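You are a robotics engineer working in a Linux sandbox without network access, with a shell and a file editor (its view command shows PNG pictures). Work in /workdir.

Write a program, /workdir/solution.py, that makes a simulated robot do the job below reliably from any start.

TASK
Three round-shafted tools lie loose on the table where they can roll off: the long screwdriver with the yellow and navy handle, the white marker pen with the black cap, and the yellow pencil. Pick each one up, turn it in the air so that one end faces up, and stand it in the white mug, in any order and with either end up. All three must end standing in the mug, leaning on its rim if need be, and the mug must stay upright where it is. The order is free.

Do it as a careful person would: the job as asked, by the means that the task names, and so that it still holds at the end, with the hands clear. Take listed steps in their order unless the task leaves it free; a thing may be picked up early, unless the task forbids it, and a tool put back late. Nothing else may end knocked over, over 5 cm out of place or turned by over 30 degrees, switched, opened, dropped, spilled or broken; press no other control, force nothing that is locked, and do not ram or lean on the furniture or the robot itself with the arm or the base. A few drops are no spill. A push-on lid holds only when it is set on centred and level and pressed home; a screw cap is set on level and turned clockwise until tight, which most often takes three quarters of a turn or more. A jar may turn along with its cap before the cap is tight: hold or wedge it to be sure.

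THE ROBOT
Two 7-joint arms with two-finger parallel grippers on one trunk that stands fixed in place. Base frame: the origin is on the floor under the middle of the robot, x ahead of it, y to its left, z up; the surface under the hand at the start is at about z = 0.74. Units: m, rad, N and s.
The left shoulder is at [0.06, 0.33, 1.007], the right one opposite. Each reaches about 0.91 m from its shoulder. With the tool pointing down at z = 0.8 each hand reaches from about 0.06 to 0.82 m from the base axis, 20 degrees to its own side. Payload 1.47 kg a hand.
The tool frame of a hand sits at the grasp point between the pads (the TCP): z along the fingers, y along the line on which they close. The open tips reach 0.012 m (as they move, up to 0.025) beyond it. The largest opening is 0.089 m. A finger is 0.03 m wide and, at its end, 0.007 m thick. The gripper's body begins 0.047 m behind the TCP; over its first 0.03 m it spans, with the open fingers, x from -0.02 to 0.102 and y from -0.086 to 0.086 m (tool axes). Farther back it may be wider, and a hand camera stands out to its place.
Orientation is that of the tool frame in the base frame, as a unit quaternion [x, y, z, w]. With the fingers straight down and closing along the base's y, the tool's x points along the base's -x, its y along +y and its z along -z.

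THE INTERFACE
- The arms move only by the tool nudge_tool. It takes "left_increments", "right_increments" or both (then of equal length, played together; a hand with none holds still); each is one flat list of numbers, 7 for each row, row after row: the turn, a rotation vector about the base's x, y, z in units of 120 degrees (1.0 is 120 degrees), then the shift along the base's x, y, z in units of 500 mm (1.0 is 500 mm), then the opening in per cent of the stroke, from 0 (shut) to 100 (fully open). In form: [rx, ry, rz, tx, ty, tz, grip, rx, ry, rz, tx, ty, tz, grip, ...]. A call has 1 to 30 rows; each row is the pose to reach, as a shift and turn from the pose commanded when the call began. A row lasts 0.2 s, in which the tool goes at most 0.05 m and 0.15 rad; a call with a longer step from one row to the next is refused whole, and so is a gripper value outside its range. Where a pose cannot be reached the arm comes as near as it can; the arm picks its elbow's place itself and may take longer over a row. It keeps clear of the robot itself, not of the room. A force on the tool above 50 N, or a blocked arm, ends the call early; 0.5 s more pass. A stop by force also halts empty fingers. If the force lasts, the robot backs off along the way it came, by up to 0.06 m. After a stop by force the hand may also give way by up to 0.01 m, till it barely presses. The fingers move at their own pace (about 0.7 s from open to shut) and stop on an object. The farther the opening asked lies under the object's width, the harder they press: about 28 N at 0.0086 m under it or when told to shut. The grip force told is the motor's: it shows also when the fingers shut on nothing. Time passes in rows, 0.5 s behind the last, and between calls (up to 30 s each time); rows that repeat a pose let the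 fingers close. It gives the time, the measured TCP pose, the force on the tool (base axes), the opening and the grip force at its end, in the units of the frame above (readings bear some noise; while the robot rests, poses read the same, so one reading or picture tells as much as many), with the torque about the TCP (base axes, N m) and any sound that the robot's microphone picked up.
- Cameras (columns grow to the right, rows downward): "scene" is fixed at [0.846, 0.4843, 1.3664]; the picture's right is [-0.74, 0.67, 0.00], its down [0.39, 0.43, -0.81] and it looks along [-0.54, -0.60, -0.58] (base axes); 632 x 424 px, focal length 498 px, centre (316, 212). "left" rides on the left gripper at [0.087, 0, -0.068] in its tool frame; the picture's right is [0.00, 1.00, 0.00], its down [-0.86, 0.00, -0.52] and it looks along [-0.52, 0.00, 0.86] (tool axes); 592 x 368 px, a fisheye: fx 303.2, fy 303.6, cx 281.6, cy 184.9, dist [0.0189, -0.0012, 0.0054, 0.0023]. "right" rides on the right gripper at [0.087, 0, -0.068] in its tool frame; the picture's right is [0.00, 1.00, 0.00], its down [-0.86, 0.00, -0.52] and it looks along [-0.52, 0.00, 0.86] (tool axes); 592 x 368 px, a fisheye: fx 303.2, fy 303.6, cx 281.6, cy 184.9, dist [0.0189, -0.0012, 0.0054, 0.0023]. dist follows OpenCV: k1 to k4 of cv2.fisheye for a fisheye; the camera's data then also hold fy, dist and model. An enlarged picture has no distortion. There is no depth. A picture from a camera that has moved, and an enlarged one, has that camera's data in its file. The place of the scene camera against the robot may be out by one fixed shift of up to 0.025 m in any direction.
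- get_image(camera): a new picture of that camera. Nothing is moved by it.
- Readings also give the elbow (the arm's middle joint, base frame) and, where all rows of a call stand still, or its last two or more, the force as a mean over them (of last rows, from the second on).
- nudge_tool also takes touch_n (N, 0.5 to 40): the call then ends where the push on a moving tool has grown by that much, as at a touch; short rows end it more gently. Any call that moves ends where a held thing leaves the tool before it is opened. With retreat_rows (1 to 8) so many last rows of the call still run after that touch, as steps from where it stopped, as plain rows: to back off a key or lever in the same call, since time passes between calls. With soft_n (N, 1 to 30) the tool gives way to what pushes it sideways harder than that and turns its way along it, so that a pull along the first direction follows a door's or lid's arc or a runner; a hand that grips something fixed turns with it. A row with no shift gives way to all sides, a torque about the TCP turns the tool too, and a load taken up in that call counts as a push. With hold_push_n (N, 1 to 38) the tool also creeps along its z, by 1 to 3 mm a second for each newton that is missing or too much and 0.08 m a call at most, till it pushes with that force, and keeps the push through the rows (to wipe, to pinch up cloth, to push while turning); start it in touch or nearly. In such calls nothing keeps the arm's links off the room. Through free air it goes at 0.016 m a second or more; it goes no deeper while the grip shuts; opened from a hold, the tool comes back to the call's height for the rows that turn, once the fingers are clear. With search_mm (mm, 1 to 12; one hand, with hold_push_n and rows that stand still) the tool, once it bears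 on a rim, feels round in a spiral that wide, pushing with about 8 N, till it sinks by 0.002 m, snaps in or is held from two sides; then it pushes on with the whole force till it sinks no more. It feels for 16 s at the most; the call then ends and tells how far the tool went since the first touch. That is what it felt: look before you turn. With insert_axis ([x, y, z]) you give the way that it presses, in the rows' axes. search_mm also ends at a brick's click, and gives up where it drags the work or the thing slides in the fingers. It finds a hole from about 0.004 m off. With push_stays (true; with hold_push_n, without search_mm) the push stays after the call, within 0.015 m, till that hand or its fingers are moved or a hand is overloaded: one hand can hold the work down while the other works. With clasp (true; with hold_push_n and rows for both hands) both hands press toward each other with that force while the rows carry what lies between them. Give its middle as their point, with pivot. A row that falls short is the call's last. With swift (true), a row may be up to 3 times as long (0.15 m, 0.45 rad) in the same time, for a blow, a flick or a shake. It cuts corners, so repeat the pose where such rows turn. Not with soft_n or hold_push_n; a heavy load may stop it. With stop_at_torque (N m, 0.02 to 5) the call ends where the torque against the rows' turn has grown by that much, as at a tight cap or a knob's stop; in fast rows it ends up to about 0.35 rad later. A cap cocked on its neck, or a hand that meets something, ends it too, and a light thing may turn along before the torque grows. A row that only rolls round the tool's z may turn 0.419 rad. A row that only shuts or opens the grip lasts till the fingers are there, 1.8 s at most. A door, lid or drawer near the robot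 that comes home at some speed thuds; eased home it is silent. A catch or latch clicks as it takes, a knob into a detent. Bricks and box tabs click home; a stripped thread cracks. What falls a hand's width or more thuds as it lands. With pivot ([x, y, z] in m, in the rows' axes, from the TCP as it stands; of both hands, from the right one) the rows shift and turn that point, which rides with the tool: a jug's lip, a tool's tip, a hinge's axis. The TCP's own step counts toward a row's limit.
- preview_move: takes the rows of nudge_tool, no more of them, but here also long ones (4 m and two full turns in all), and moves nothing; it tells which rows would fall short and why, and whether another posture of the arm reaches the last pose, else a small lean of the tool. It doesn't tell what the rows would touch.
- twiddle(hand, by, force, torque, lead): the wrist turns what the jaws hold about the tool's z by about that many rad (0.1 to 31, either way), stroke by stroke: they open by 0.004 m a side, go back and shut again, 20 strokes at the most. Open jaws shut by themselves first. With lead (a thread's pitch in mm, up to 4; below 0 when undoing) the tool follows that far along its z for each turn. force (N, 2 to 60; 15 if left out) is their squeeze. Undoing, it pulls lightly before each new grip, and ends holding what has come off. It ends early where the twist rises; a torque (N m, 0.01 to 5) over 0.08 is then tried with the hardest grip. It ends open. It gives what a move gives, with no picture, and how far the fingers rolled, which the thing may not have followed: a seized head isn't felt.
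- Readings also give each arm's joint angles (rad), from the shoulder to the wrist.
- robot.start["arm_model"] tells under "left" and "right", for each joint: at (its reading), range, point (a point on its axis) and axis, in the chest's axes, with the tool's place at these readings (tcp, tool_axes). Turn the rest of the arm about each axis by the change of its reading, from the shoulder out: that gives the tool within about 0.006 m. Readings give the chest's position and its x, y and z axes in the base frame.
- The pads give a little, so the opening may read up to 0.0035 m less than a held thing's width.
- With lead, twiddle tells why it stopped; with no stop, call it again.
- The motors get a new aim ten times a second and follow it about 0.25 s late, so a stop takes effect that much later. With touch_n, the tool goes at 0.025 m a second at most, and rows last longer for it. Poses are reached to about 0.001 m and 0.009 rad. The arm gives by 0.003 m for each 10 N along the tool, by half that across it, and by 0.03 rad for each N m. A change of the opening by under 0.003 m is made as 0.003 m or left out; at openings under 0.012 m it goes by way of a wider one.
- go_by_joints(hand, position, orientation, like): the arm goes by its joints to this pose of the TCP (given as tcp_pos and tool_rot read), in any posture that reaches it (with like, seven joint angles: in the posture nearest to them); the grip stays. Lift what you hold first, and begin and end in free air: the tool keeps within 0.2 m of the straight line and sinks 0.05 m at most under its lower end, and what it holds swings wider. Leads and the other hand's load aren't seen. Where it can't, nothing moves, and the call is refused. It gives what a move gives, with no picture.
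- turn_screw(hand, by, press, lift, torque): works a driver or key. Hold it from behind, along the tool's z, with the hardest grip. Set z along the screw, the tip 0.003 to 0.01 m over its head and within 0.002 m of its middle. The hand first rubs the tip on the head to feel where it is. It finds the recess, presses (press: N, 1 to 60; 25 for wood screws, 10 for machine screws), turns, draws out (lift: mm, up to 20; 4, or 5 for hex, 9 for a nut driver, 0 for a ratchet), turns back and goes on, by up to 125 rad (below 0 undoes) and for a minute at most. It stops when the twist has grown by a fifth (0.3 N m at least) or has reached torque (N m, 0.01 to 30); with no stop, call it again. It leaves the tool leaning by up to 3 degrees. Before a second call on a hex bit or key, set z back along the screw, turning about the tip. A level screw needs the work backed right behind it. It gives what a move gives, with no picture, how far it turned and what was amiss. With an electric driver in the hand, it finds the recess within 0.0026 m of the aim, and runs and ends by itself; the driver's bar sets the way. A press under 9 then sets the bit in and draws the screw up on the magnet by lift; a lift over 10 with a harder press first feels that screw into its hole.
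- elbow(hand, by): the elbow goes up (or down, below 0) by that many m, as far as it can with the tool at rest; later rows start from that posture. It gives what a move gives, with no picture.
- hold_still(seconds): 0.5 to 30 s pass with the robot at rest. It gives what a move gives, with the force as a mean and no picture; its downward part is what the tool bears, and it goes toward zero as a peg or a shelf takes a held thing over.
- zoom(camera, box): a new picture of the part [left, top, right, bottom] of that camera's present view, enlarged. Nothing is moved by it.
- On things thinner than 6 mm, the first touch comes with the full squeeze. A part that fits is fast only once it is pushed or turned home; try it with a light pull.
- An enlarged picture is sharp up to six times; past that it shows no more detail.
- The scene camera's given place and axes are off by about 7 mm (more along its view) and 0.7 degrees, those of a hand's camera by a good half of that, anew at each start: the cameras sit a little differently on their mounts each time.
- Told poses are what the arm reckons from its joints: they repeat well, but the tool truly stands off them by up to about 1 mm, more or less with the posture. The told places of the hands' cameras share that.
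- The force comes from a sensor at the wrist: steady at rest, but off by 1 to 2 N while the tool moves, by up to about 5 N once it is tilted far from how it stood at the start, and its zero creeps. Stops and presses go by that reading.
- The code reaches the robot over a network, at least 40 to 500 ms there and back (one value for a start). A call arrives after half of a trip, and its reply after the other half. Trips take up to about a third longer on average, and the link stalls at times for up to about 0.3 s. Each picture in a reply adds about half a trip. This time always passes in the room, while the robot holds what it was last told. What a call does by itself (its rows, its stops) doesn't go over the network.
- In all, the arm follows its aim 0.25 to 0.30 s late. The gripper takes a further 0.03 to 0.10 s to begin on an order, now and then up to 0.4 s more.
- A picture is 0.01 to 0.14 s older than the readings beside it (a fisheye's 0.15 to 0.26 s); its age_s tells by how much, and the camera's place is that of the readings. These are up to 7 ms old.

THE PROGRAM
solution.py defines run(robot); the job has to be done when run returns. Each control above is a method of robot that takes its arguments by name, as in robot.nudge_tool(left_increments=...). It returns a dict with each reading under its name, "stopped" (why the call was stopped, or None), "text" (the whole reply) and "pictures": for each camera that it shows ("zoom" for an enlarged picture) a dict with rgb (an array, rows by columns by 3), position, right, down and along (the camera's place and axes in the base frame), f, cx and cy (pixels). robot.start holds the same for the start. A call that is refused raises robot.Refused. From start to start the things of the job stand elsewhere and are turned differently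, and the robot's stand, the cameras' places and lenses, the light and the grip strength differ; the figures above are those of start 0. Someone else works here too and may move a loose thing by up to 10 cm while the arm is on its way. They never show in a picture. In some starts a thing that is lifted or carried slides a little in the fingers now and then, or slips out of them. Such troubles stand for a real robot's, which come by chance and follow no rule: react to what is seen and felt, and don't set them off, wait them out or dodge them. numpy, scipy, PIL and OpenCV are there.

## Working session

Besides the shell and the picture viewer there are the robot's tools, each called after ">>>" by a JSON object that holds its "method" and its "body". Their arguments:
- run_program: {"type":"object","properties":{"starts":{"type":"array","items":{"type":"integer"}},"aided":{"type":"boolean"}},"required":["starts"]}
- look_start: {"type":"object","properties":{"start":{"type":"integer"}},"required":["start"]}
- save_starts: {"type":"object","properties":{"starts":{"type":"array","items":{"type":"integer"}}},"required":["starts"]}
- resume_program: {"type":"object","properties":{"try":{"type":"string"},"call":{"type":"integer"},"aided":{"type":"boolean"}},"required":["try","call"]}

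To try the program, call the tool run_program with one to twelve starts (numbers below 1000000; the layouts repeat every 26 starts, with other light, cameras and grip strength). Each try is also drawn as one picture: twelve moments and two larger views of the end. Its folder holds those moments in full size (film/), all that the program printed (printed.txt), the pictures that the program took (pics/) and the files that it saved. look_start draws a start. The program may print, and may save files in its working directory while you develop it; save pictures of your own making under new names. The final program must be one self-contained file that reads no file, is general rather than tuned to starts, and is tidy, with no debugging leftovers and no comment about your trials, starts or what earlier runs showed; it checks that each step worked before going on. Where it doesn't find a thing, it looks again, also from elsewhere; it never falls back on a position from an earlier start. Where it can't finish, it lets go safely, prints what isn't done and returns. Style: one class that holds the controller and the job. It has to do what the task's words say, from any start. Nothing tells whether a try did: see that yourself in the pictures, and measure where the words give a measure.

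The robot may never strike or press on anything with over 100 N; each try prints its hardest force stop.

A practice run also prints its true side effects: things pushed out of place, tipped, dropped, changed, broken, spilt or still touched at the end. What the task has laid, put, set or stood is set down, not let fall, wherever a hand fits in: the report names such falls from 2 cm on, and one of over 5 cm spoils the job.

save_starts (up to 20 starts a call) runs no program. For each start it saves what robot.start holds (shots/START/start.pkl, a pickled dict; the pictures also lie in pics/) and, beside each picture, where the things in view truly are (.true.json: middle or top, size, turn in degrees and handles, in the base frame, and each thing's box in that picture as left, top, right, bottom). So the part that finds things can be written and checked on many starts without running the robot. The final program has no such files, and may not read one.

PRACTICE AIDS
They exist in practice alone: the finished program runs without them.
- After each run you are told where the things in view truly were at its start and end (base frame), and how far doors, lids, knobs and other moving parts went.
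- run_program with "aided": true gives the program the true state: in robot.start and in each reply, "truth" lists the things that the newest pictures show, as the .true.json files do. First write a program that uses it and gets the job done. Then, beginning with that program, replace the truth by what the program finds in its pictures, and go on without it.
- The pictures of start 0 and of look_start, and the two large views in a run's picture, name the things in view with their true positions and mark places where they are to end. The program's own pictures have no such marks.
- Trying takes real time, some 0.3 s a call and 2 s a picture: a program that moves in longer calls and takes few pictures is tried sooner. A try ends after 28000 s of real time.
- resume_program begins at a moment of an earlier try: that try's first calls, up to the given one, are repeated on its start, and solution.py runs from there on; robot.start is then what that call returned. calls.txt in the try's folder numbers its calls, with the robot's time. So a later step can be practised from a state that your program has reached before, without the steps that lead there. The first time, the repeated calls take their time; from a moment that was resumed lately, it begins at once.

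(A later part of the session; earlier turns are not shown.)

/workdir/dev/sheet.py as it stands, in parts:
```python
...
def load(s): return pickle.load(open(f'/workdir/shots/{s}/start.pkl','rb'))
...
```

View /workdir/dev/m1.png

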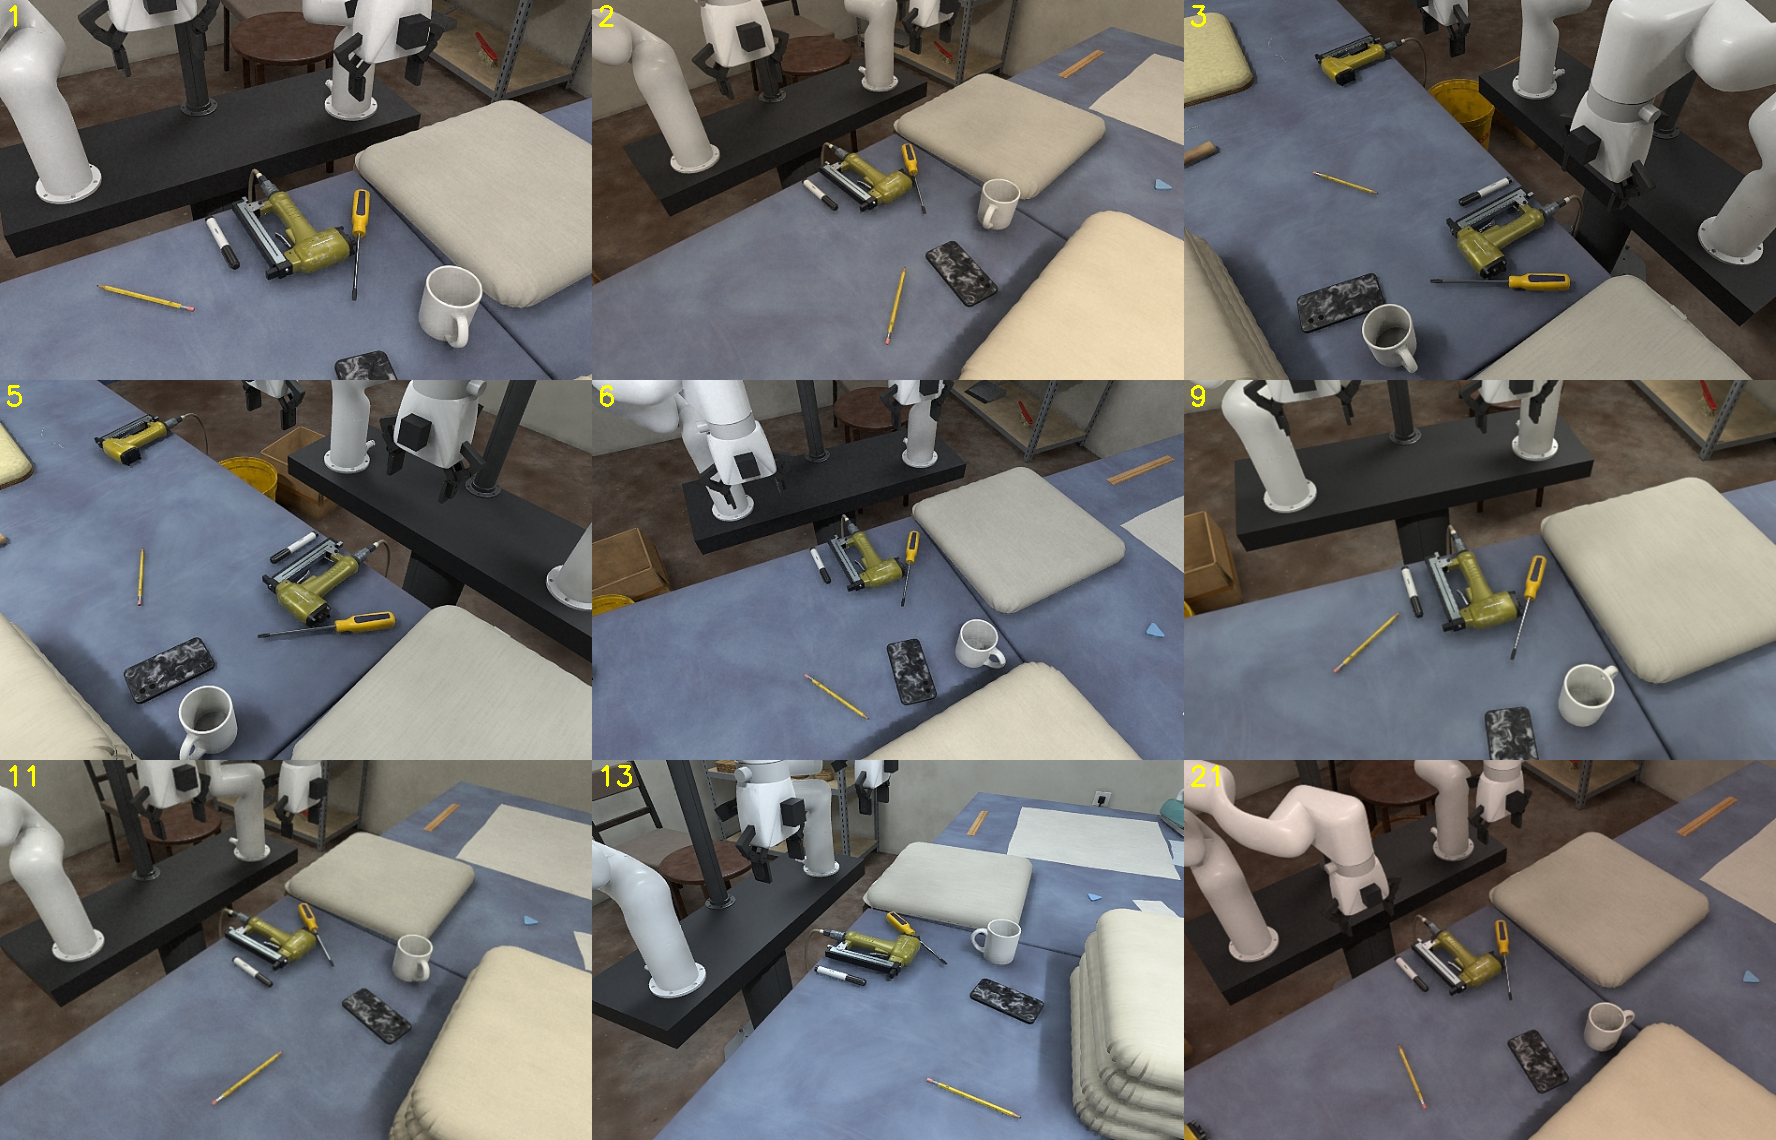

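View /workdir/dev/m2.png

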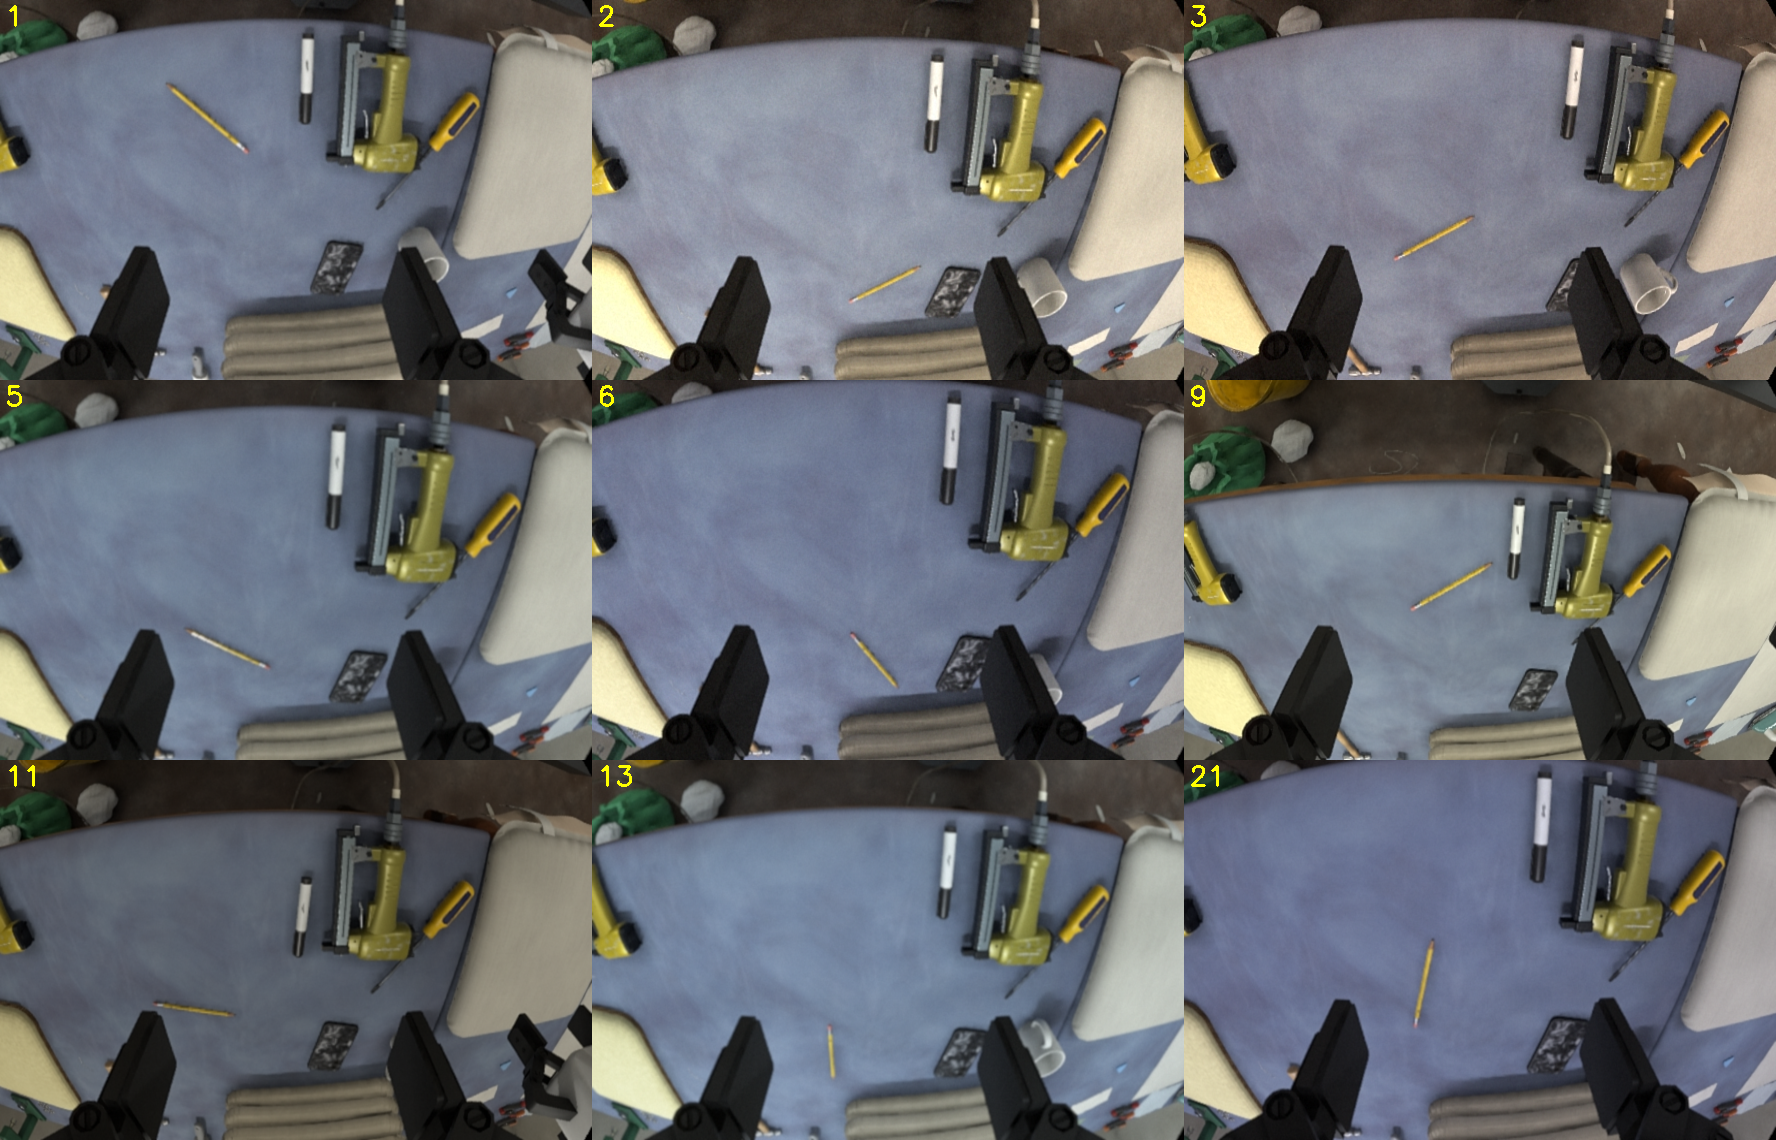

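View /workdir/dev/m3.png

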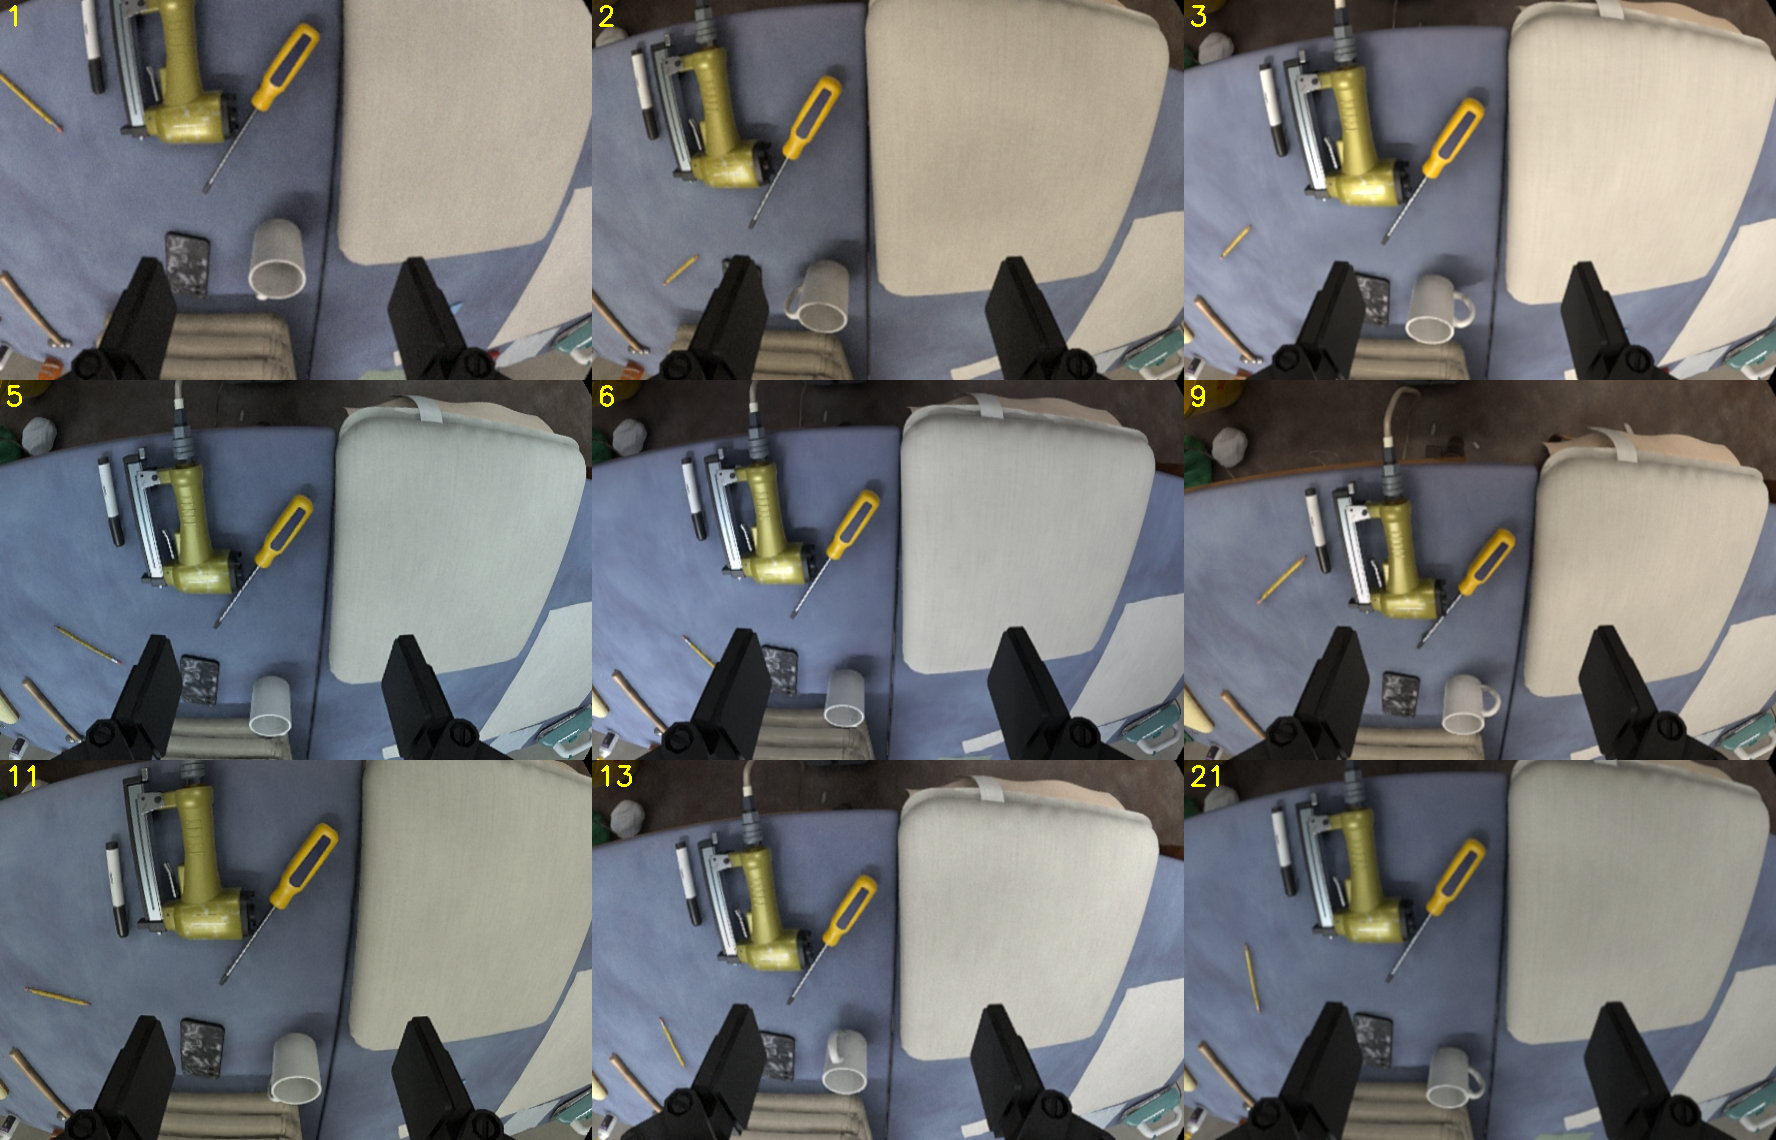

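```bash
cd /workdir; cat > dev/kin.py <<'E'
import numpy as np
from scipy.spatial.transform import Rotation as Rot
def rv(v):
    v=np.asarray(v,float); a=np.linalg.norm(v)
    if a<1e-12: return np.eye(3)
    x,y,z=v/a; K=np.array([[0,-z,y],[z,0,-x],[-y,x,0]])
    return np.eye(3)+np.sin(a)*K+(1-np.cos(a))*K@K
class Arm:
    def __init__(s,start,side):
        m=start['arm_model'][side]; C=np.array(start['chest axes']).T; c=np.array(start['chest position'])
        s.at=np.array(m['at']); s.rng=np.array(m['range']); s.pt=np.array(m['point'])@C.T+c
        s.ax=np.array(m['axis'])@C.T; s.ax/=np.linalg.norm(s.ax,axis=1)[:,None]
        s.tcp=C@np.array(m['tcp'])+c; s.R=C@np.array(m['tool_axes']).T
    def fk(s,q):
        R=np.eye(3); t=np.zeros(3); P=[];A=[]
        for i in range(7):
            P.append(R@s.pt[i]+t); A.append(R@s.ax[i])
            Q=rv(s.ax[i]*(q[i]-s.at[i])); t=t+R@(s.pt[i]-Q@s.pt[i]); R=R@Q
        return R@s.tcp+t,R@s.R,np.array(P),np.array(A)
    def ik(s,p,R,q,it=80,m=0.1):
        q=np.array(q,float)
        for _ in range(it):
            p0,R0,P,A=s.fk(q); e=np.r_[p-p0,0.3*Rot.from_matrix(R@R0.T).as_rotvec()]
            if np.linalg.norm(e)<3e-4: break
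            J=np.vstack([np.cross(A,p0-P).T,0.3*A.T])
            dq=J.T@np.linalg.solve(J@J.T+4e-4*np.eye(6),e); dq*=min(1,0.3/abs(dq).max())
            q=np.clip(q+dq,s.rng[:,0]+m,s.rng[:,1]-m)
        return q,np.linalg.norm(e)
def frame(x,z):
    z=np.array(z,float); z/=np.linalg.norm(z); x=np.array(x,float); x-=z*(x@z); x/=np.linalg.norm(x)
    return np.c_[x,np.cross(z,x),z]
def path(arm,q,poses):
    out=[]
    for p,R in poses:
        p0,R0,_,_=arm.fk(q); w=Rot.from_matrix(R@R0.T).as_rotvec(); n=int(max(np.linalg.norm(p-p0)/0.04,np.linalg.norm(w)/0.12))+1; worst=0;big=0
        for k in range(1,n+1):
            q2,e=arm.ik(p0+(p-p0)*k/n,rv(w*k/n)@R0,q); worst=max(worst,e); big=max(big,abs(q2-q).max()); q=q2
        out.append((q,worst,big))
    return out
E
cat > dev/t1.py <<'E'
import sys; sys.path.insert(0,'/workdir/dev')
from kin import *; from sheet import *
np.set_printoptions(precision=2,suppress=True,linewidth=150)
d=load(0); L=Arm(d,'left')
print(L.fk(np.zeros(7)))
A=np.array
for mug in ([0.67,0.12],[0.83,0.17],[0.81,0.065]):
  az=np.arctan2(mug[1]-.33,mug[0]-.06)
  for daz in (-0.5,0,0.5):
   for pitch in (0,0.3,0.8):
    for up in (1,-1):
     u=A([np.cos(az+daz),np.sin(az+daz),0]); z=u*np.cos(pitch)-A([0,0,1])*np.sin(pitch)
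     poses=[(A([.45,0,1.0]),frame([0,-1,0],[0,0,-1])) ,(A([.45,0,1.0]),frame([up,0,0],[0,0,-1])),(A([.45,-.1,.77]),frame([up,0,0],[0,0,-1])),(A([.45,-.1,.95]),frame([up,0,0],[0,0,-1])),(A([*mug,1.0]),frame([0,0,up],z)),(A([*mug,.86]),frame([0,0,up],z))]
     o=path(L,L.at,poses)
     print(mug,daz,pitch,up,[round(a[1],3) for a in o],[round(a[2],2) for a in o],o[-1][0])
E
python3 dev/t1.py | sed 's/np.float64//g'
```

```text
(array([-0.04,  0.33,  1.89]), array([[-1., -0.,  0.],
       [ 0., -1.,  0.],
       [ 0.,  0.,  1.]]), array([[ 0.06,  0.33,  1.01],
       [ 0.06,  0.33,  1.01],
       [ 0.06,  0.33,  1.3 ],
       [ 0.11,  0.33,  1.3 ],
       [ 0.04,  0.33,  1.64],
       [ 0.04,  0.33,  1.64],
       [-0.04,  0.33,  1.74]]), array([[ 0.,  0., -1.],
       [ 0.,  1.,  0.],
       [ 0., -0., -1.],
       [ 0.,  1., -0.],
       [-0., -0., -1.],
       [ 0.,  1., -0.],
       [-0., -0., -1.]]))
[0.67, 0.12] -0.5 0 1 [(0.0), (0.0), (0.0), (0.0), (0.0), (0.0)] [(0.11), (0.11), (0.09), (0.08), (1.07), (0.09)] [ 0.31  0.65 -0.22  2.09  2.43  1.34 -2.77]
[0.67, 0.12] -0.5 0 -1 [(0.0), (0.0), (0.0), (0.0), (0.0), (0.0)] [(0.11), (0.11), (0.09), (0.09), (0.94), (0.15)] [ 0.01  1.1   0.03  1.76 -0.83 -1.36 -2.95]
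[0.67, 0.12] -0.5 0.3 1 [(0.0), (0.0), (0.0), (0.0), (0.0), (0.0)] [(0.11), (0.11), (0.09), (0.08), (0.58), (0.09)] [ 0.62  0.56 -0.5   2.07  2.31  1.01 -2.52]
[0.67, 0.12] -0.5 0.3 -1 [(0.0), (0.0), (0.0), (0.0), (0.003), (0.0)] [(0.11), (0.11), (0.09), (0.09), (1.2), (0.22)] [-0.19  0.88  0.23  1.93 -0.99 -0.92 -2.95]
[0.67, 0.12] -0.5 0.8 1 [(0.0), (0.0), (0.0), (0.0), (0.0), (0.0)] [(0.11), (0.11), (0.09), (0.08), (0.29), (0.12)] [ 0.69  0.51 -0.45  1.91  1.57  0.53 -1.82]
[0.67, 0.12] -0.5 0.8 -1 [(0.0), (0.0), (0.0), (0.0), (0.012), (0.0)] [(0.11), (0.11), (0.09), (0.09), (0.96), (0.07)] [-0.94  1.49  1.47  1.92 -1.68  0.68 -2.92]
[0.67, 0.12] 0 0 1 [(0.0), (0.0), (0.0), (0.0), (0.0), (0.0)] [(0.11), (0.11), (0.09), (0.08), (0.21), (0.08)] [ 1.08  1.38 -0.92  2.03  0.32 -1.33  0.88]
[0.67, 0.12] 0 0 -1 [(0.0), (0.0), (0.0), (0.0), (0.0), (0.0)] [(0.11), (0.11), (0.09), (0.09), (0.48), (0.1)] [ 1.27  1.72 -1.21  2.07  0.41 -1.2  -1.83]
[0.67, 0.12] 0 0.3 1 [(0.0), (0.0), (0.0), (0.0), (0.0), (0.0)] [(0.11), (0.11), (0.09), (0.08), (0.21), (0.11)] [ 0.96  0.98 -0.78  2.16 -0.09 -1.09  0.67]
[0.67, 0.12] 0 0.3 -1 [(0.0), (0.0), (0.0), (0.0), (0.0), (0.0)] [(0.11), (0.11), (0.09), (0.09), (0.27), (0.1)] [ 1.13  1.18 -1.04  2.15 -0.12 -1.11 -2.15]
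[0.67, 0.12] 0 0.8 1 [(0.0), (0.0), (0.0), (0.0), (0.0), (0.0)] [(0.11), (0.11), (0.09), (0.08), (0.31), (0.33)] [ 0.13  0.53  0.39  2.02  0.99 -0.29 -1.01]
[0.67, 0.12] 0 0.8 -1 [(0.0), (0.0), (0.0), (0.0), (0.0), (0.0)] [(0.11), (0.11), (0.09), (0.09), (0.57), (0.13)] [ 0.41  0.48 -0.16  2.12 -0.4  -0.26 -2.75]
[0.67, 0.12] 0.5 0 1 [(0.0), (0.0), (0.0), (0.0), (0.0), (0.0)] [(0.11), (0.11), (0.09), (0.08), (0.18), (0.09)] [ 1.7   1.96 -1.38  2.15  0.23 -0.31  1.77]
[0.67, 0.12] 0.5 0 -1 [(0.0), (0.0), (0.0), (0.0), (0.0), (0.0)] [(0.11), (0.11), (0.09), (0.09), (0.37), (0.08)] [ 1.49  1.11 -1.06  1.98 -2.04  0.63  0.14]
[0.67, 0.12] 0.5 0.3 1 [(0.0), (0.0), (0.0), (0.0), (0.0), (0.0)] [(0.11), (0.11), (0.09), (0.08), (0.17), (0.1)] [ 1.57  1.43 -1.29  2.18  0.01 -0.4   1.48]
[0.67, 0.12] 0.5 0.3 -1 [(0.0), (0.0), (0.0), (0.0), (0.0), (0.0)] [(0.11), (0.11), (0.09), (0.09), (0.45), (0.14)] [ 1.59  1.69 -1.57  2.1  -0.73 -0.49 -0.78]
[0.67, 0.12] 0.5 0.8 1 [(0.0), (0.0), (0.0), (0.0), (0.0), (0.0)] [(0.11), (0.11), (0.09), (0.08), (0.13), (0.08)] [ 1.23  0.71 -0.89  2.07  0.08 -0.01  0.73]
[0.67, 0.12] 0.5 0.8 -1 [(0.0), (0.0), (0.0), (0.0), (0.0), (0.0)] [(0.11), (0.11), (0.09), (0.09), (0.13), (0.09)] [ 1.17  0.67 -0.87  2.06 -0.28 -0.   -2.11]
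[0.83, 0.17] -0.5 0 1 [(0.0), (0.0), (0.0), (0.0), (0.0), (0.0)] [(0.11), (0.11), (0.09), (0.08), (0.84), (0.08)] [ 0.03  0.97  0.03  1.43  2.32  1.   -2.65]
[0.83, 0.17] -0.5 0 -1 [(0.0), (0.0), (0.0), (0.0), (0.0), (0.001)] [(0.11), (0.11), (0.09), (0.09), (0.51), (0.34)] [-0.2   1.7   0.6   0.5  -1.63 -0.77 -2.38]
[0.83, 0.17] -0.5 0.3 1 [(0.0), (0.0), (0.0), (0.0), (0.0), (0.0)] [(0.11), (0.11), (0.09), (0.08), (0.42), (0.09)] [ 0.13  0.89 -0.04  1.39  2.08  0.68 -2.36]
[0.83, 0.17] -0.5 0.3 -1 [(0.0), (0.0), (0.0), (0.0), (0.079), (0.116)] [(0.11), (0.11), (0.09), (0.09), (0.59), (0.07)] [-0.69  1.79  1.44  1.33 -1.57  0.13 -2.95]
[0.83, 0.17] -0.5 0.8 1 [(0.0), (0.0), (0.0), (0.0), (0.0), (0.0)] [(0.11), (0.11), (0.09), (0.08), (0.18), (0.07)] [ 0.32  0.91 -0.26  1.25  1.19  0.57 -1.38]
[0.83, 0.17] -0.5 0.8 -1 [(0.0), (0.0), (0.0), (0.0), (0.087), (0.084)] [(0.11), (0.11), (0.09), (0.09), (0.48), (0.08)] [-0.6   1.63  1.59  1.24 -1.57  0.8  -2.95]
[0.83, 0.17] 0 0 1 [(0.0), (0.0), (0.0), (0.0), (0.0), (0.0)] [(0.11), (0.11), (0.09), (0.08), (0.18), (0.1)] [ 0.5   1.37 -0.54  1.32  0.18 -1.    0.44]
[0.83, 0.17] 0 0 -1 [(0.0), (0.0), (0.0), (0.0), (0.0), (0.0)] [(0.11), (0.11), (0.09), (0.09), (0.18), (0.09)] [ 0.62  1.46 -0.8   1.34  0.26 -0.97 -2.48]
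[0.83, 0.17] 0 0.3 1 [(0.0), (0.0), (0.0), (0.0), (0.0), (0.0)] [(0.11), (0.11), (0.09), (0.08), (0.27), (0.09)] [ 0.18  1.05  0.04  1.53  0.01 -0.71 -0.04]
[0.83, 0.17] 0 0.3 -1 [(0.0), (0.0), (0.0), (0.0), (0.0), (0.0)] [(0.11), (0.11), (0.09), (0.09), (0.19), (0.09)] [ 0.31  1.05 -0.19  1.53 -0.05 -0.71 -2.94]
[0.83, 0.17] 0 0.8 1 [(0.0), (0.0), (0.0), (0.0), (0.0), (0.0)] [(0.11), (0.11), (0.09), (0.08), (0.12), (0.07)] [ 0.48  0.9  -0.31  1.39  0.85  0.15 -0.62]
[0.83, 0.17] 0 0.8 -1 [(0.0), (0.0), (0.0), (0.0), (0.0), (0.0)] [(0.11), (0.11), (0.09), (0.09), (0.22), (0.08)] [ 0.1   0.86  0.1   1.45 -0.36  0.07 -2.86]
[0.83, 0.17] 0.5 0 1 [(0.0), (0.0), (0.0), (0.0), (0.0), (0.009)] [(0.11), (0.11), (0.09), (0.08), (0.18), (0.16)] [ 1.11  1.96 -1.61  1.5   0.34 -0.08  1.63]
[0.83, 0.17] 0.5 0 -1 [(0.0), (0.0), (0.0), (0.0), (0.0), (0.0)] [(0.11), (0.11), (0.09), (0.09), (0.18), (0.09)] [ 1.12  1.94 -1.63  1.51  0.02 -0.09 -1.22]
[0.83, 0.17] 0.5 0.3 1 [(0.0), (0.0), (0.0), (0.0), (0.0), (0.0)] [(0.11), (0.11), (0.09), (0.08), (0.14), (0.09)] [ 1.05  1.49 -1.21  1.51  0.3  -0.14  1.11]
[0.83, 0.17] 0.5 0.3 -1 [(0.0), (0.0), (0.0), (0.0), (0.0), (0.0)] [(0.11), (0.11), (0.09), (0.09), (0.15), (0.09)] [ 1.05  1.47 -1.25  1.53 -0.03 -0.14 -1.71]
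[0.83, 0.17] 0.5 0.8 1 [(0.0), (0.0), (0.0), (0.0), (0.0), (0.0)] [(0.11), (0.11), (0.09), (0.08), (0.1), (0.07)] [ 0.81  1.09 -0.81  1.32  0.44  0.33  0.49]
[0.83, 0.17] 0.5 0.8 -1 [(0.0), (0.0), (0.0), (0.0), (0.0), (0.0)] [(0.11), (0.11), (0.09), (0.09), (0.1), (0.07)] [ 0.74  1.04 -0.71  1.34  0.22  0.3  -2.51]
[0.81, 0.065] -0.5 0 1 [(0.0), (0.0), (0.0), (0.0), (0.0), (0.0)] [(0.11), (0.11), (0.09), (0.08), (0.69), (0.08)] [ 0.14  1.    0.08  1.38  2.29  0.96 -2.65]
[0.81, 0.065] -0.5 0 -1 [(0.0), (0.0), (0.0), (0.0), (0.0), (0.007)] [(0.11), (0.11), (0.09), (0.09), (0.54), (0.28)] [-0.05  1.69  0.56  0.5  -1.57 -0.76 -2.39]
[0.81, 0.065] -0.5 0.3 1 [(0.0), (0.0), (0.0), (0.0), (0.0), (0.0)] [(0.11), (0.11), (0.09), (0.08), (0.37), (0.1)] [ 0.2   0.93  0.06  1.33  2.02  0.62 -2.35]
[0.81, 0.065] -0.5 0.3 -1 [(0.0), (0.0), (0.0), (0.0), (0.09), (0.134)] [(0.11), (0.11), (0.09), (0.09), (0.47), (0.06)] [-0.53  1.84  1.51  1.29 -1.57  0.18 -2.95]
[0.81, 0.065] -0.5 0.8 1 [(0.0), (0.0), (0.0), (0.0), (0.0), (0.0)] [(0.11), (0.11), (0.09), (0.08), (0.2), (0.06)] [ 0.42  0.94 -0.22  1.2   1.12  0.56 -1.33]
[0.81, 0.065] -0.5 0.8 -1 [(0.0), (0.0), (0.0), (0.0), (0.095), (0.093)] [(0.11), (0.11), (0.09), (0.09), (0.52), (0.07)] [-0.43  1.64  1.61  1.18 -1.57  0.81 -2.95]
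[0.81, 0.065] 0 0 1 [(0.0), (0.0), (0.0), (0.0), (0.0), (0.0)] [(0.11), (0.11), (0.09), (0.08), (0.17), (0.1)] [ 0.57  1.37 -0.44  1.26  0.15 -0.98  0.35]
[0.81, 0.065] 0 0 -1 [(0.0), (0.0), (0.0), (0.0), (0.0), (0.0)] [(0.11), (0.11), (0.09), (0.09), (0.17), (0.1)] [ 0.7   1.44 -0.7   1.27  0.23 -0.95 -2.57]
[0.81, 0.065] 0 0.3 1 [(0.0), (0.0), (0.0), (0.0), (0.0), (0.0)] [(0.11), (0.11), (0.09), (0.08), (0.27), (0.09)] [ 0.27  1.07  0.12  1.48  0.03 -0.68 -0.13]
[0.81, 0.065] 0 0.3 -1 [(0.0), (0.0), (0.0), (0.0), (0.0), (0.0)] [(0.11), (0.11), (0.09), (0.09), (0.19), (0.09)] [ 0.44  1.08 -0.17  1.48 -0.05 -0.68 -2.95]
[0.81, 0.065] 0 0.8 1 [(0.0), (0.0), (0.0), (0.0), (0.0), (0.0)] [(0.11), (0.11), (0.09), (0.08), (0.12), (0.07)] [ 0.6   0.93 -0.31  1.34  0.8   0.17 -0.57]
[0.81, 0.065] 0 0.8 -1 [(0.0), (0.0), (0.0), (0.0), (0.0), (0.0)] [(0.11), (0.11), (0.09), (0.09), (0.24), (0.08)] [ 0.23  0.89  0.11  1.39 -0.37  0.1  -2.87]
[0.81, 0.065] 0.5 0 1 [(0.0), (0.0), (0.0), (0.0), (0.0), (0.009)] [(0.11), (0.11), (0.09), (0.08), (0.18), (0.18)] [ 1.21  1.96 -1.63  1.44  0.33 -0.06  1.65]
[0.81, 0.065] 0.5 0 -1 [(0.0), (0.0), (0.0), (0.0), (0.0), (0.0)] [(0.11), (0.11), (0.09), (0.09), (0.18), (0.09)] [ 1.22  1.94 -1.64  1.46  0.07 -0.07 -1.27]
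[0.81, 0.065] 0.5 0.3 1 [(0.0), (0.0), (0.0), (0.0), (0.0), (0.0)] [(0.11), (0.11), (0.09), (0.08), (0.14), (0.09)] [ 1.16  1.5  -1.21  1.46  0.31 -0.11  1.11]
[0.81, 0.065] 0.5 0.3 -1 [(0.0), (0.0), (0.0), (0.0), (0.0), (0.0)] [(0.11), (0.11), (0.09), (0.09), (0.16), (0.09)] [ 1.15  1.47 -1.24  1.47 -0.01 -0.12 -1.73]
[0.81, 0.065] 0.5 0.8 1 [(0.0), (0.0), (0.0), (0.0), (0.0), (0.0)] [(0.11), (0.11), (0.09), (0.08), (0.11), (0.07)] [ 0.91  1.12 -0.8   1.26  0.42  0.35  0.51]
[0.81, 0.065] 0.5 0.8 -1 [(0.0), (0.0), (0.0), (0.0), (0.0), (0.0)] [(0.11), (0.11), (0.09), (0.09), (0.11), (0.07)] [ 0.85  1.06 -0.69  1.28  0.19  0.33 -2.5 ]
```

```bash
cd /workdir; cat > dev/lib.py <<'E'
import numpy as np, cv2, pickle
from scipy.spatial.transform import Rotation as Rot
from kin import *
A=np.array; UP=A([0,0,1.])
np.set_printoptions(precision=4,suppress=True,linewidth=170)
class Bot:
    def __init__(s,robot):
        s.r=robot; s.st=robot.start; s.cmd={}; s.grip={}; s.T={}; s.n=0
        for h in ('left','right'):
            s.cmd[h]=s.pose(h); s.grip[h]=min(100,s.st[h+'_gripper_width']/0.089*100) if s.st[h+'_grip_force']<3 else 0
        s.note(s.st)
    def note(s,r):
        if 'left_tcp_pos' in r: s.st=r
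        t=r.get('truth')
        if t:
            if isinstance(t,dict): t=t.get('things',t)
            for a in t: s.T[a['name']]=a
    def pose(s,h): return A(s.st[h+'_tcp_pos']),Rot.from_quat(s.st[h+'_tool_rot']).as_matrix()
    def move(s,h,p=None,R=None,g=None,step=0.04,turn=0.13,hold=0,**kw):
        p0,R0=s.cmd[h]; p=p0 if p is None else A(p,float); R=R0 if R is None else R
        if g is not None: s.grip[h]=g
        w=Rot.from_matrix(R@R0.T).as_rotvec(); n=int(max(np.linalg.norm(p-p0)/step,np.linalg.norm(w)/turn))+1
        P=[(p0+(p-p0)*k/n,rv(w*k/n)@R0) for k in range(1,n+1)]+[(p,R)]*hold
        for i in range(0,len(P),30):
            pb,Rb=s.cmd[h]; rows=[]
            for pp,RR in P[i:i+30]: rows+=[*(Rot.from_matrix(RR@Rb.T).as_rotvec()/np.radians(120)),*((pp-pb)/0.5),s.grip[h]]
            r=s.r.nudge_tool(**{h+'_increments':[float(x) for x in rows]},**kw); s.note(r)
            s.cmd[h]=P[i:i+30][-1]
            if r['stopped']:
                s.cmd[h]=s.pose(h); break
        pm,Rm=s.pose(h)
        print(h,'t',s.st['time'],'to',p,'err',pm-p,round(np.linalg.norm(Rot.from_matrix(Rm@R.T).as_rotvec()),4),'F',s.st[h+'_wrist_force'],'T',s.st[h+'_torque'],'w',s.st[h+'_gripper_width'],s.st[h+'_grip_force'],'q',s.st[h+'_joint angles'],r['stopped'],list(r['pictures']) if r.get('pictures') else '')
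        return r
    def pic(s,cam,tag,box=None):
        r=s.r.get_image(camera=cam) if box is None else s.r.zoom(camera=cam,box=[int(b) for b in box]); s.note(r)
        P=list(r['pictures'].values())[0]
        pickle.dump(dict(pic=P,st={k:v for k,v in s.st.items() if k not in('pictures','truth')},T=dict(s.T)),open(f'{tag}.pkl','wb'))
        cv2.imwrite(f'{tag}.png',P['rgb'][:,:,::-1]); return P
    def show(s,*names):
        for n,t in s.T.items():
            if any(k in n for k in names): print('   ',{k:v for k,v in t.items() if k not in('box','size')})
def project(P,X):
    X=np.asarray(X,float)-P['position']; x,y,z=X@P['right'],X@P['down'],X@P['along']
    if P.get('model')=='fisheye':
        r=np.hypot(x,y)+1e-9; t=np.arctan2(r,z); k=P['dist']; d=t*(1+t*t*(k[0]+t*t*(k[1]+t*t*(k[2]+t*t*k[3]))))/r
        return np.stack([P['cx']+P['f']*x*d,P['cy']+P['fy']*y*d],-1)
    return np.stack([P['cx']+P['f']*x/z,P['cy']+P.get('fy',P['f'])*y/z],-1)
def boxat(P,X,w,asp=0.66):
    u,v=project(P,X); return [u-w/2,v-w*asp/2,u+w/2,v+w*asp/2]
E
cat > solution.py <<'E'
import sys; sys.path.insert(0,'/workdir/dev')
from lib import *
def run(robot):
    b=Bot(robot); print(type(robot.start['truth']))
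    S=robot.start['pictures']['scene']
    sd=b.T['navy-striped screwdriver']; c=A(sd['centre']); y=np.radians(sd['yaw']); d=A([np.cos(y),np.sin(y),0])
    mug=A(b.T['mug']['centre'])-A([np.cos(np.radians(b.T['mug']['yaw'])),np.sin(np.radians(b.T['mug']['yaw'])),0])*0.019
    b.move('right',[0.35,-0.4,1.1])
    b.pic('scene','mugz',boxat(S,mug,110))
    g=c-d*0.065; R=frame(-d,-UP)
    b.move('left',[g[0],g[1],0.95],R,g=60)
    P=b.pic('left','sd_top')
    Z=b.pic('left','sd_zoom',[130,0,430,330]); print({k:v for k,v in Z.items() if k!='rgb'},Z['rgb'].shape)
    b.move('left',[g[0],g[1],0.80],R)
    b.pic('left','sd_near')
    b.pic('scene','fing',boxat(S,[g[0],g[1],0.82],170))
    b.move('left',[g[0],g[1],0.767],R,step=0.01,touch_n=6,hold=3)
    b.move('left',g=0,hold=3)
    b.pic('scene','fing2',boxat(S,[g[0],g[1],0.80],170))
    b.move('left',[g[0],g[1],0.9],R,step=0.02,hold=4)
    b.pic('left','held'); b.show('screw')
    az=np.arctan2(mug[1]-.33,mug[0]-.06)-0.2; u=A([np.cos(az),np.sin(az),0])
    b.move('left',[g[0],g[1],0.95],frame(A([0,1,0]),-UP))
    b.move('left',[g[0],g[1],0.98],frame(u,-UP))
    L=0.132+0.065
    def at(lean,foot):
        x=UP*np.cos(lean)+u*np.sin(lean); return foot+x*L,frame(x,u)
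    foot=A([mug[0],mug[1],0.87])-u*0.025
    b.move('left',*at(0.4,foot),hold=4)
    b.pic('scene','above'); b.pic('left','above_l'); b.show('screw','mug')
    r=b.move('left',*at(0.4,foot-UP*0.09),step=0.02)
    r=b.move('left',*at(0.4,foot-UP*0.135),step=0.005,touch_n=4); print(r['text'])
    p,R=b.pose('left'); foot=p-R[:,0]*L; print('foot',foot)
    b.pic('scene','in',boxat(S,mug+UP*0.07,220)); b.show('screw','mug')
    b.move('left',*at(0.52,foot+UP*0.001),turn=0.03)
    b.pic('scene','in2',boxat(S,mug+UP*0.07,220)); b.show('screw','mug')
    b.move('left',g=50,hold=3)
    b.pic('scene','in3',boxat(S,mug+UP*0.07,220)); b.show('screw','mug')
    p,R=b.cmd['left']; b.move('left',p-R[:,2]*0.1)
    robot.hold_still(seconds=30)
    b.pic('scene','in4',boxat(S,mug+UP*0.07,220)); b.show('screw','mug')
E
```

```text
(no output)
```

>>> {"method": "run_program", "body": {"starts": [2], "aided": true}}

```text
start 2: the program ran to its end; ended at 62 s after 28 calls; force stops 0; side effects: screwdriver a on the floor; picture: runs/003_start2/film.png
truly, at the start (base frame, m): marker pen middle [0.41, -0.165, 0.749], turned 0.0 degrees; mug middle [0.746, 0.077, 0.787], turned -73.0 degrees; pencil middle [0.761, -0.229, 0.744], turned 126.0 degrees; navy-striped screwdriver middle [0.523, 0.05, 0.755], turned -34.0 degrees; olive air stapler magazine slide middle [0.415, -0.11, 0.762], slid to 0.0 (shut 0.0, open 0.11); olive air stapler middle [0.441, -0.05, 0.762], turned -89.0 degrees; linen cover middle [0.522, 0.4, 0.779], its own corners [[0.291, 0.607, 0.751], [0.313, 0.17, 0.75], [0.747, 0.2, 0.742], [0.725, 0.622, 0.742]], 82% lying open; olive air stapler hose coupler middle [0.315, -0.034, 0.762], turned -89.0 degrees; olive air stapler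 trigger middle [0.47, -0.07, 0.762], turned to -0.0 degrees (shut 0.0, open 14.0); linen tie middle [0.273, 0.283, 0.696], its own corners [[0.268, 0.297, 0.619], [0.271, 0.265, 0.62], [0.3, 0.269, 0.763], [0.299, 0.302, 0.762]], 28% lying open; backing strip middle [0.28, 0.365, 0.715], its own corners [[0.251, 0.551, 0.679], [0.296, 0.178, 0.67], [0.305, 0.179, 0.751], [0.285, 0.553, 0.751]], 44% lying open
truly, at the end (base frame, m): marker pen middle [0.41, -0.165, 0.749], turned 0.0 degrees; mug middle [0.746, 0.077, 0.787], turned -73.0 degrees; pencil middle [0.761, -0.229, 0.744], turned 126.0 degrees; navy-striped screwdriver middle [0.503, -0.48, 0.016], turned -159.0 degrees; olive air stapler hose coupler middle [0.315, -0.034, 0.762], turned -89.0 degrees; olive air stapler magazine slide middle [0.415, -0.11, 0.762], slid to 0.0 (shut 0.0, open 0.11); olive air stapler trigger middle [0.47, -0.07, 0.762], turned to -0.0 degrees (shut 0.0, open 14.0); olive air stapler middle [0.441, -0.05, 0.762], turned -89.0 degrees
truly, parts that move: olive air stapler magazine slide slides from 0 (shut) to 110 (open) mm: 0 at the start, 0 to 0 on the way, 0 at the end; olive air stapler trigger turns from 0 (shut) to 14 (open) degrees: -0 at the start, -0 to -0 on the way, -0 at the end
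orque: [-0.01, -0.02, 0.0]
left_gripper_width: 0.0294
left_grip_force: 28.0
left_joint angles: [2.608, -1.754, -1.054, 1.983, -1.538, 2.115, -3.058]
left_elbow: [0.3351, 0.44, 0.979]
left hand out of reach, approached as far as the arm can: row 4 (row 4: joint 7 at its end (1 is at the shoulder); short by 0.003 m and 0.0 rad)
right_tcp_pos: [0.3505, -0.3993, 1.1002]
right_tool_rot: [0.0, 1.0, -0.001, 0.001]
right_wrist_force: [-0.1, 0.2, -0.2]
right_torque: [-0.03, 0.0, 0.0]
right_gripper_width: 0.089
right_grip_force: 0.0
right_joint angles: [1.098, -1.011, -0.702, 2.14, -0.604, 1.833, -2.642]
right_elbow: [-0.0131, -0.548, 1.197]
left joints allow a turn about the tool's z of: [0.0, -6.109]
chest position: [0.0001, 0.0001, 1.0069]
chest axes: [[1.0, 0.0, 0.0], [0.0, 1.0, 0.0], [0.0, 0.0, 1.0]]
foot [ 0.5181 -0.1021  0.9115]
    {'name': 'mug', 'centre': [0.746, 0.077, 0.787], 'yaw': -73.0, 'tilt': 0, 'foot_top_z': [0.74, 0.835], 'handles': [[0.762, 0.025, 0.795]]}
    {'name': 'navy-striped screwdriver', 'centre': [0.486, 0.025, 0.9], 'yaw': -76.0, 'tilt': 0, 'foot_top_z': [0.885, 0.915]}
left t 26.6 to [ 0.6024 -0.1518  1.0835] err [-0.3069  0.0287 -0.0112] 2.5853 F [0.0, 0.0, -1.2] T [-0.02, 0.0, 0.0] w 0.0294 27.8 q [3.058, -0.562, -1.573, 1.574, -0.56, 1.567, -2.985] None 
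    {'name': 'mug', 'centre': [0.746, 0.077, 0.787], 'yaw': -73.0, 'tilt': 0, 'foot_top_z': [0.74, 0.835], 'handles': [[0.762, 0.025, 0.795]]}
    {'name': 'navy-striped screwdriver', 'centre': [0.311, -0.187, 1.06], 'yaw': -76.0, 'tilt': 0, 'foot_top_z': [1.045, 1.076]}
left t 29.4 to [ 0.6024 -0.1518  1.0835] err [-0.3075  0.0281 -0.0101] 2.5853 F [0.1, 0.0, -0.1] T [0.0, 0.01, 0.0] w 0.0448 0.1 q [3.063, -0.562, -1.574, 1.571, -0.56, 1.569, -2.985] None 
    {'name': 'mug', 'centre': [0.746, 0.077, 0.787], 'yaw': -73.0, 'tilt': 0, 'foot_top_z': [0.74, 0.835], 'handles': [[0.762, 0.025, 0.795]]}
    {'name': 'navy-striped screwdriver', 'centre': [0.508, -0.48, 0.016], 'yaw': -157.0, 'tilt': 6, 'foot_top_z': [-0.012, 0.044]}
left t 31.1 to [ 0.5162 -0.101   1.0835] err [-0.3064  0.0282 -0.0113] 2.5864 F [0.5, 0.1, 0.2] T [-0.01, 0.05, 0.0] w 0.0448 0.2 q [2.663, -0.56, -1.117, 1.894, -0.499, 1.52, -2.829] None 
    {'name': 'mug', 'centre': [0.746, 0.077, 0.787], 'yaw': -73.0, 'tilt': 0, 'foot_top_z': [0.74, 0.835], 'handles': [[0.762, 0.025, 0.795]]}
    {'name': 'navy-striped screwdriver', 'centre': [0.503, -0.48, 0.016], 'yaw': -159.0, 'tilt': 5, 'foot_top_z': [-0.011, 0.044]}
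```

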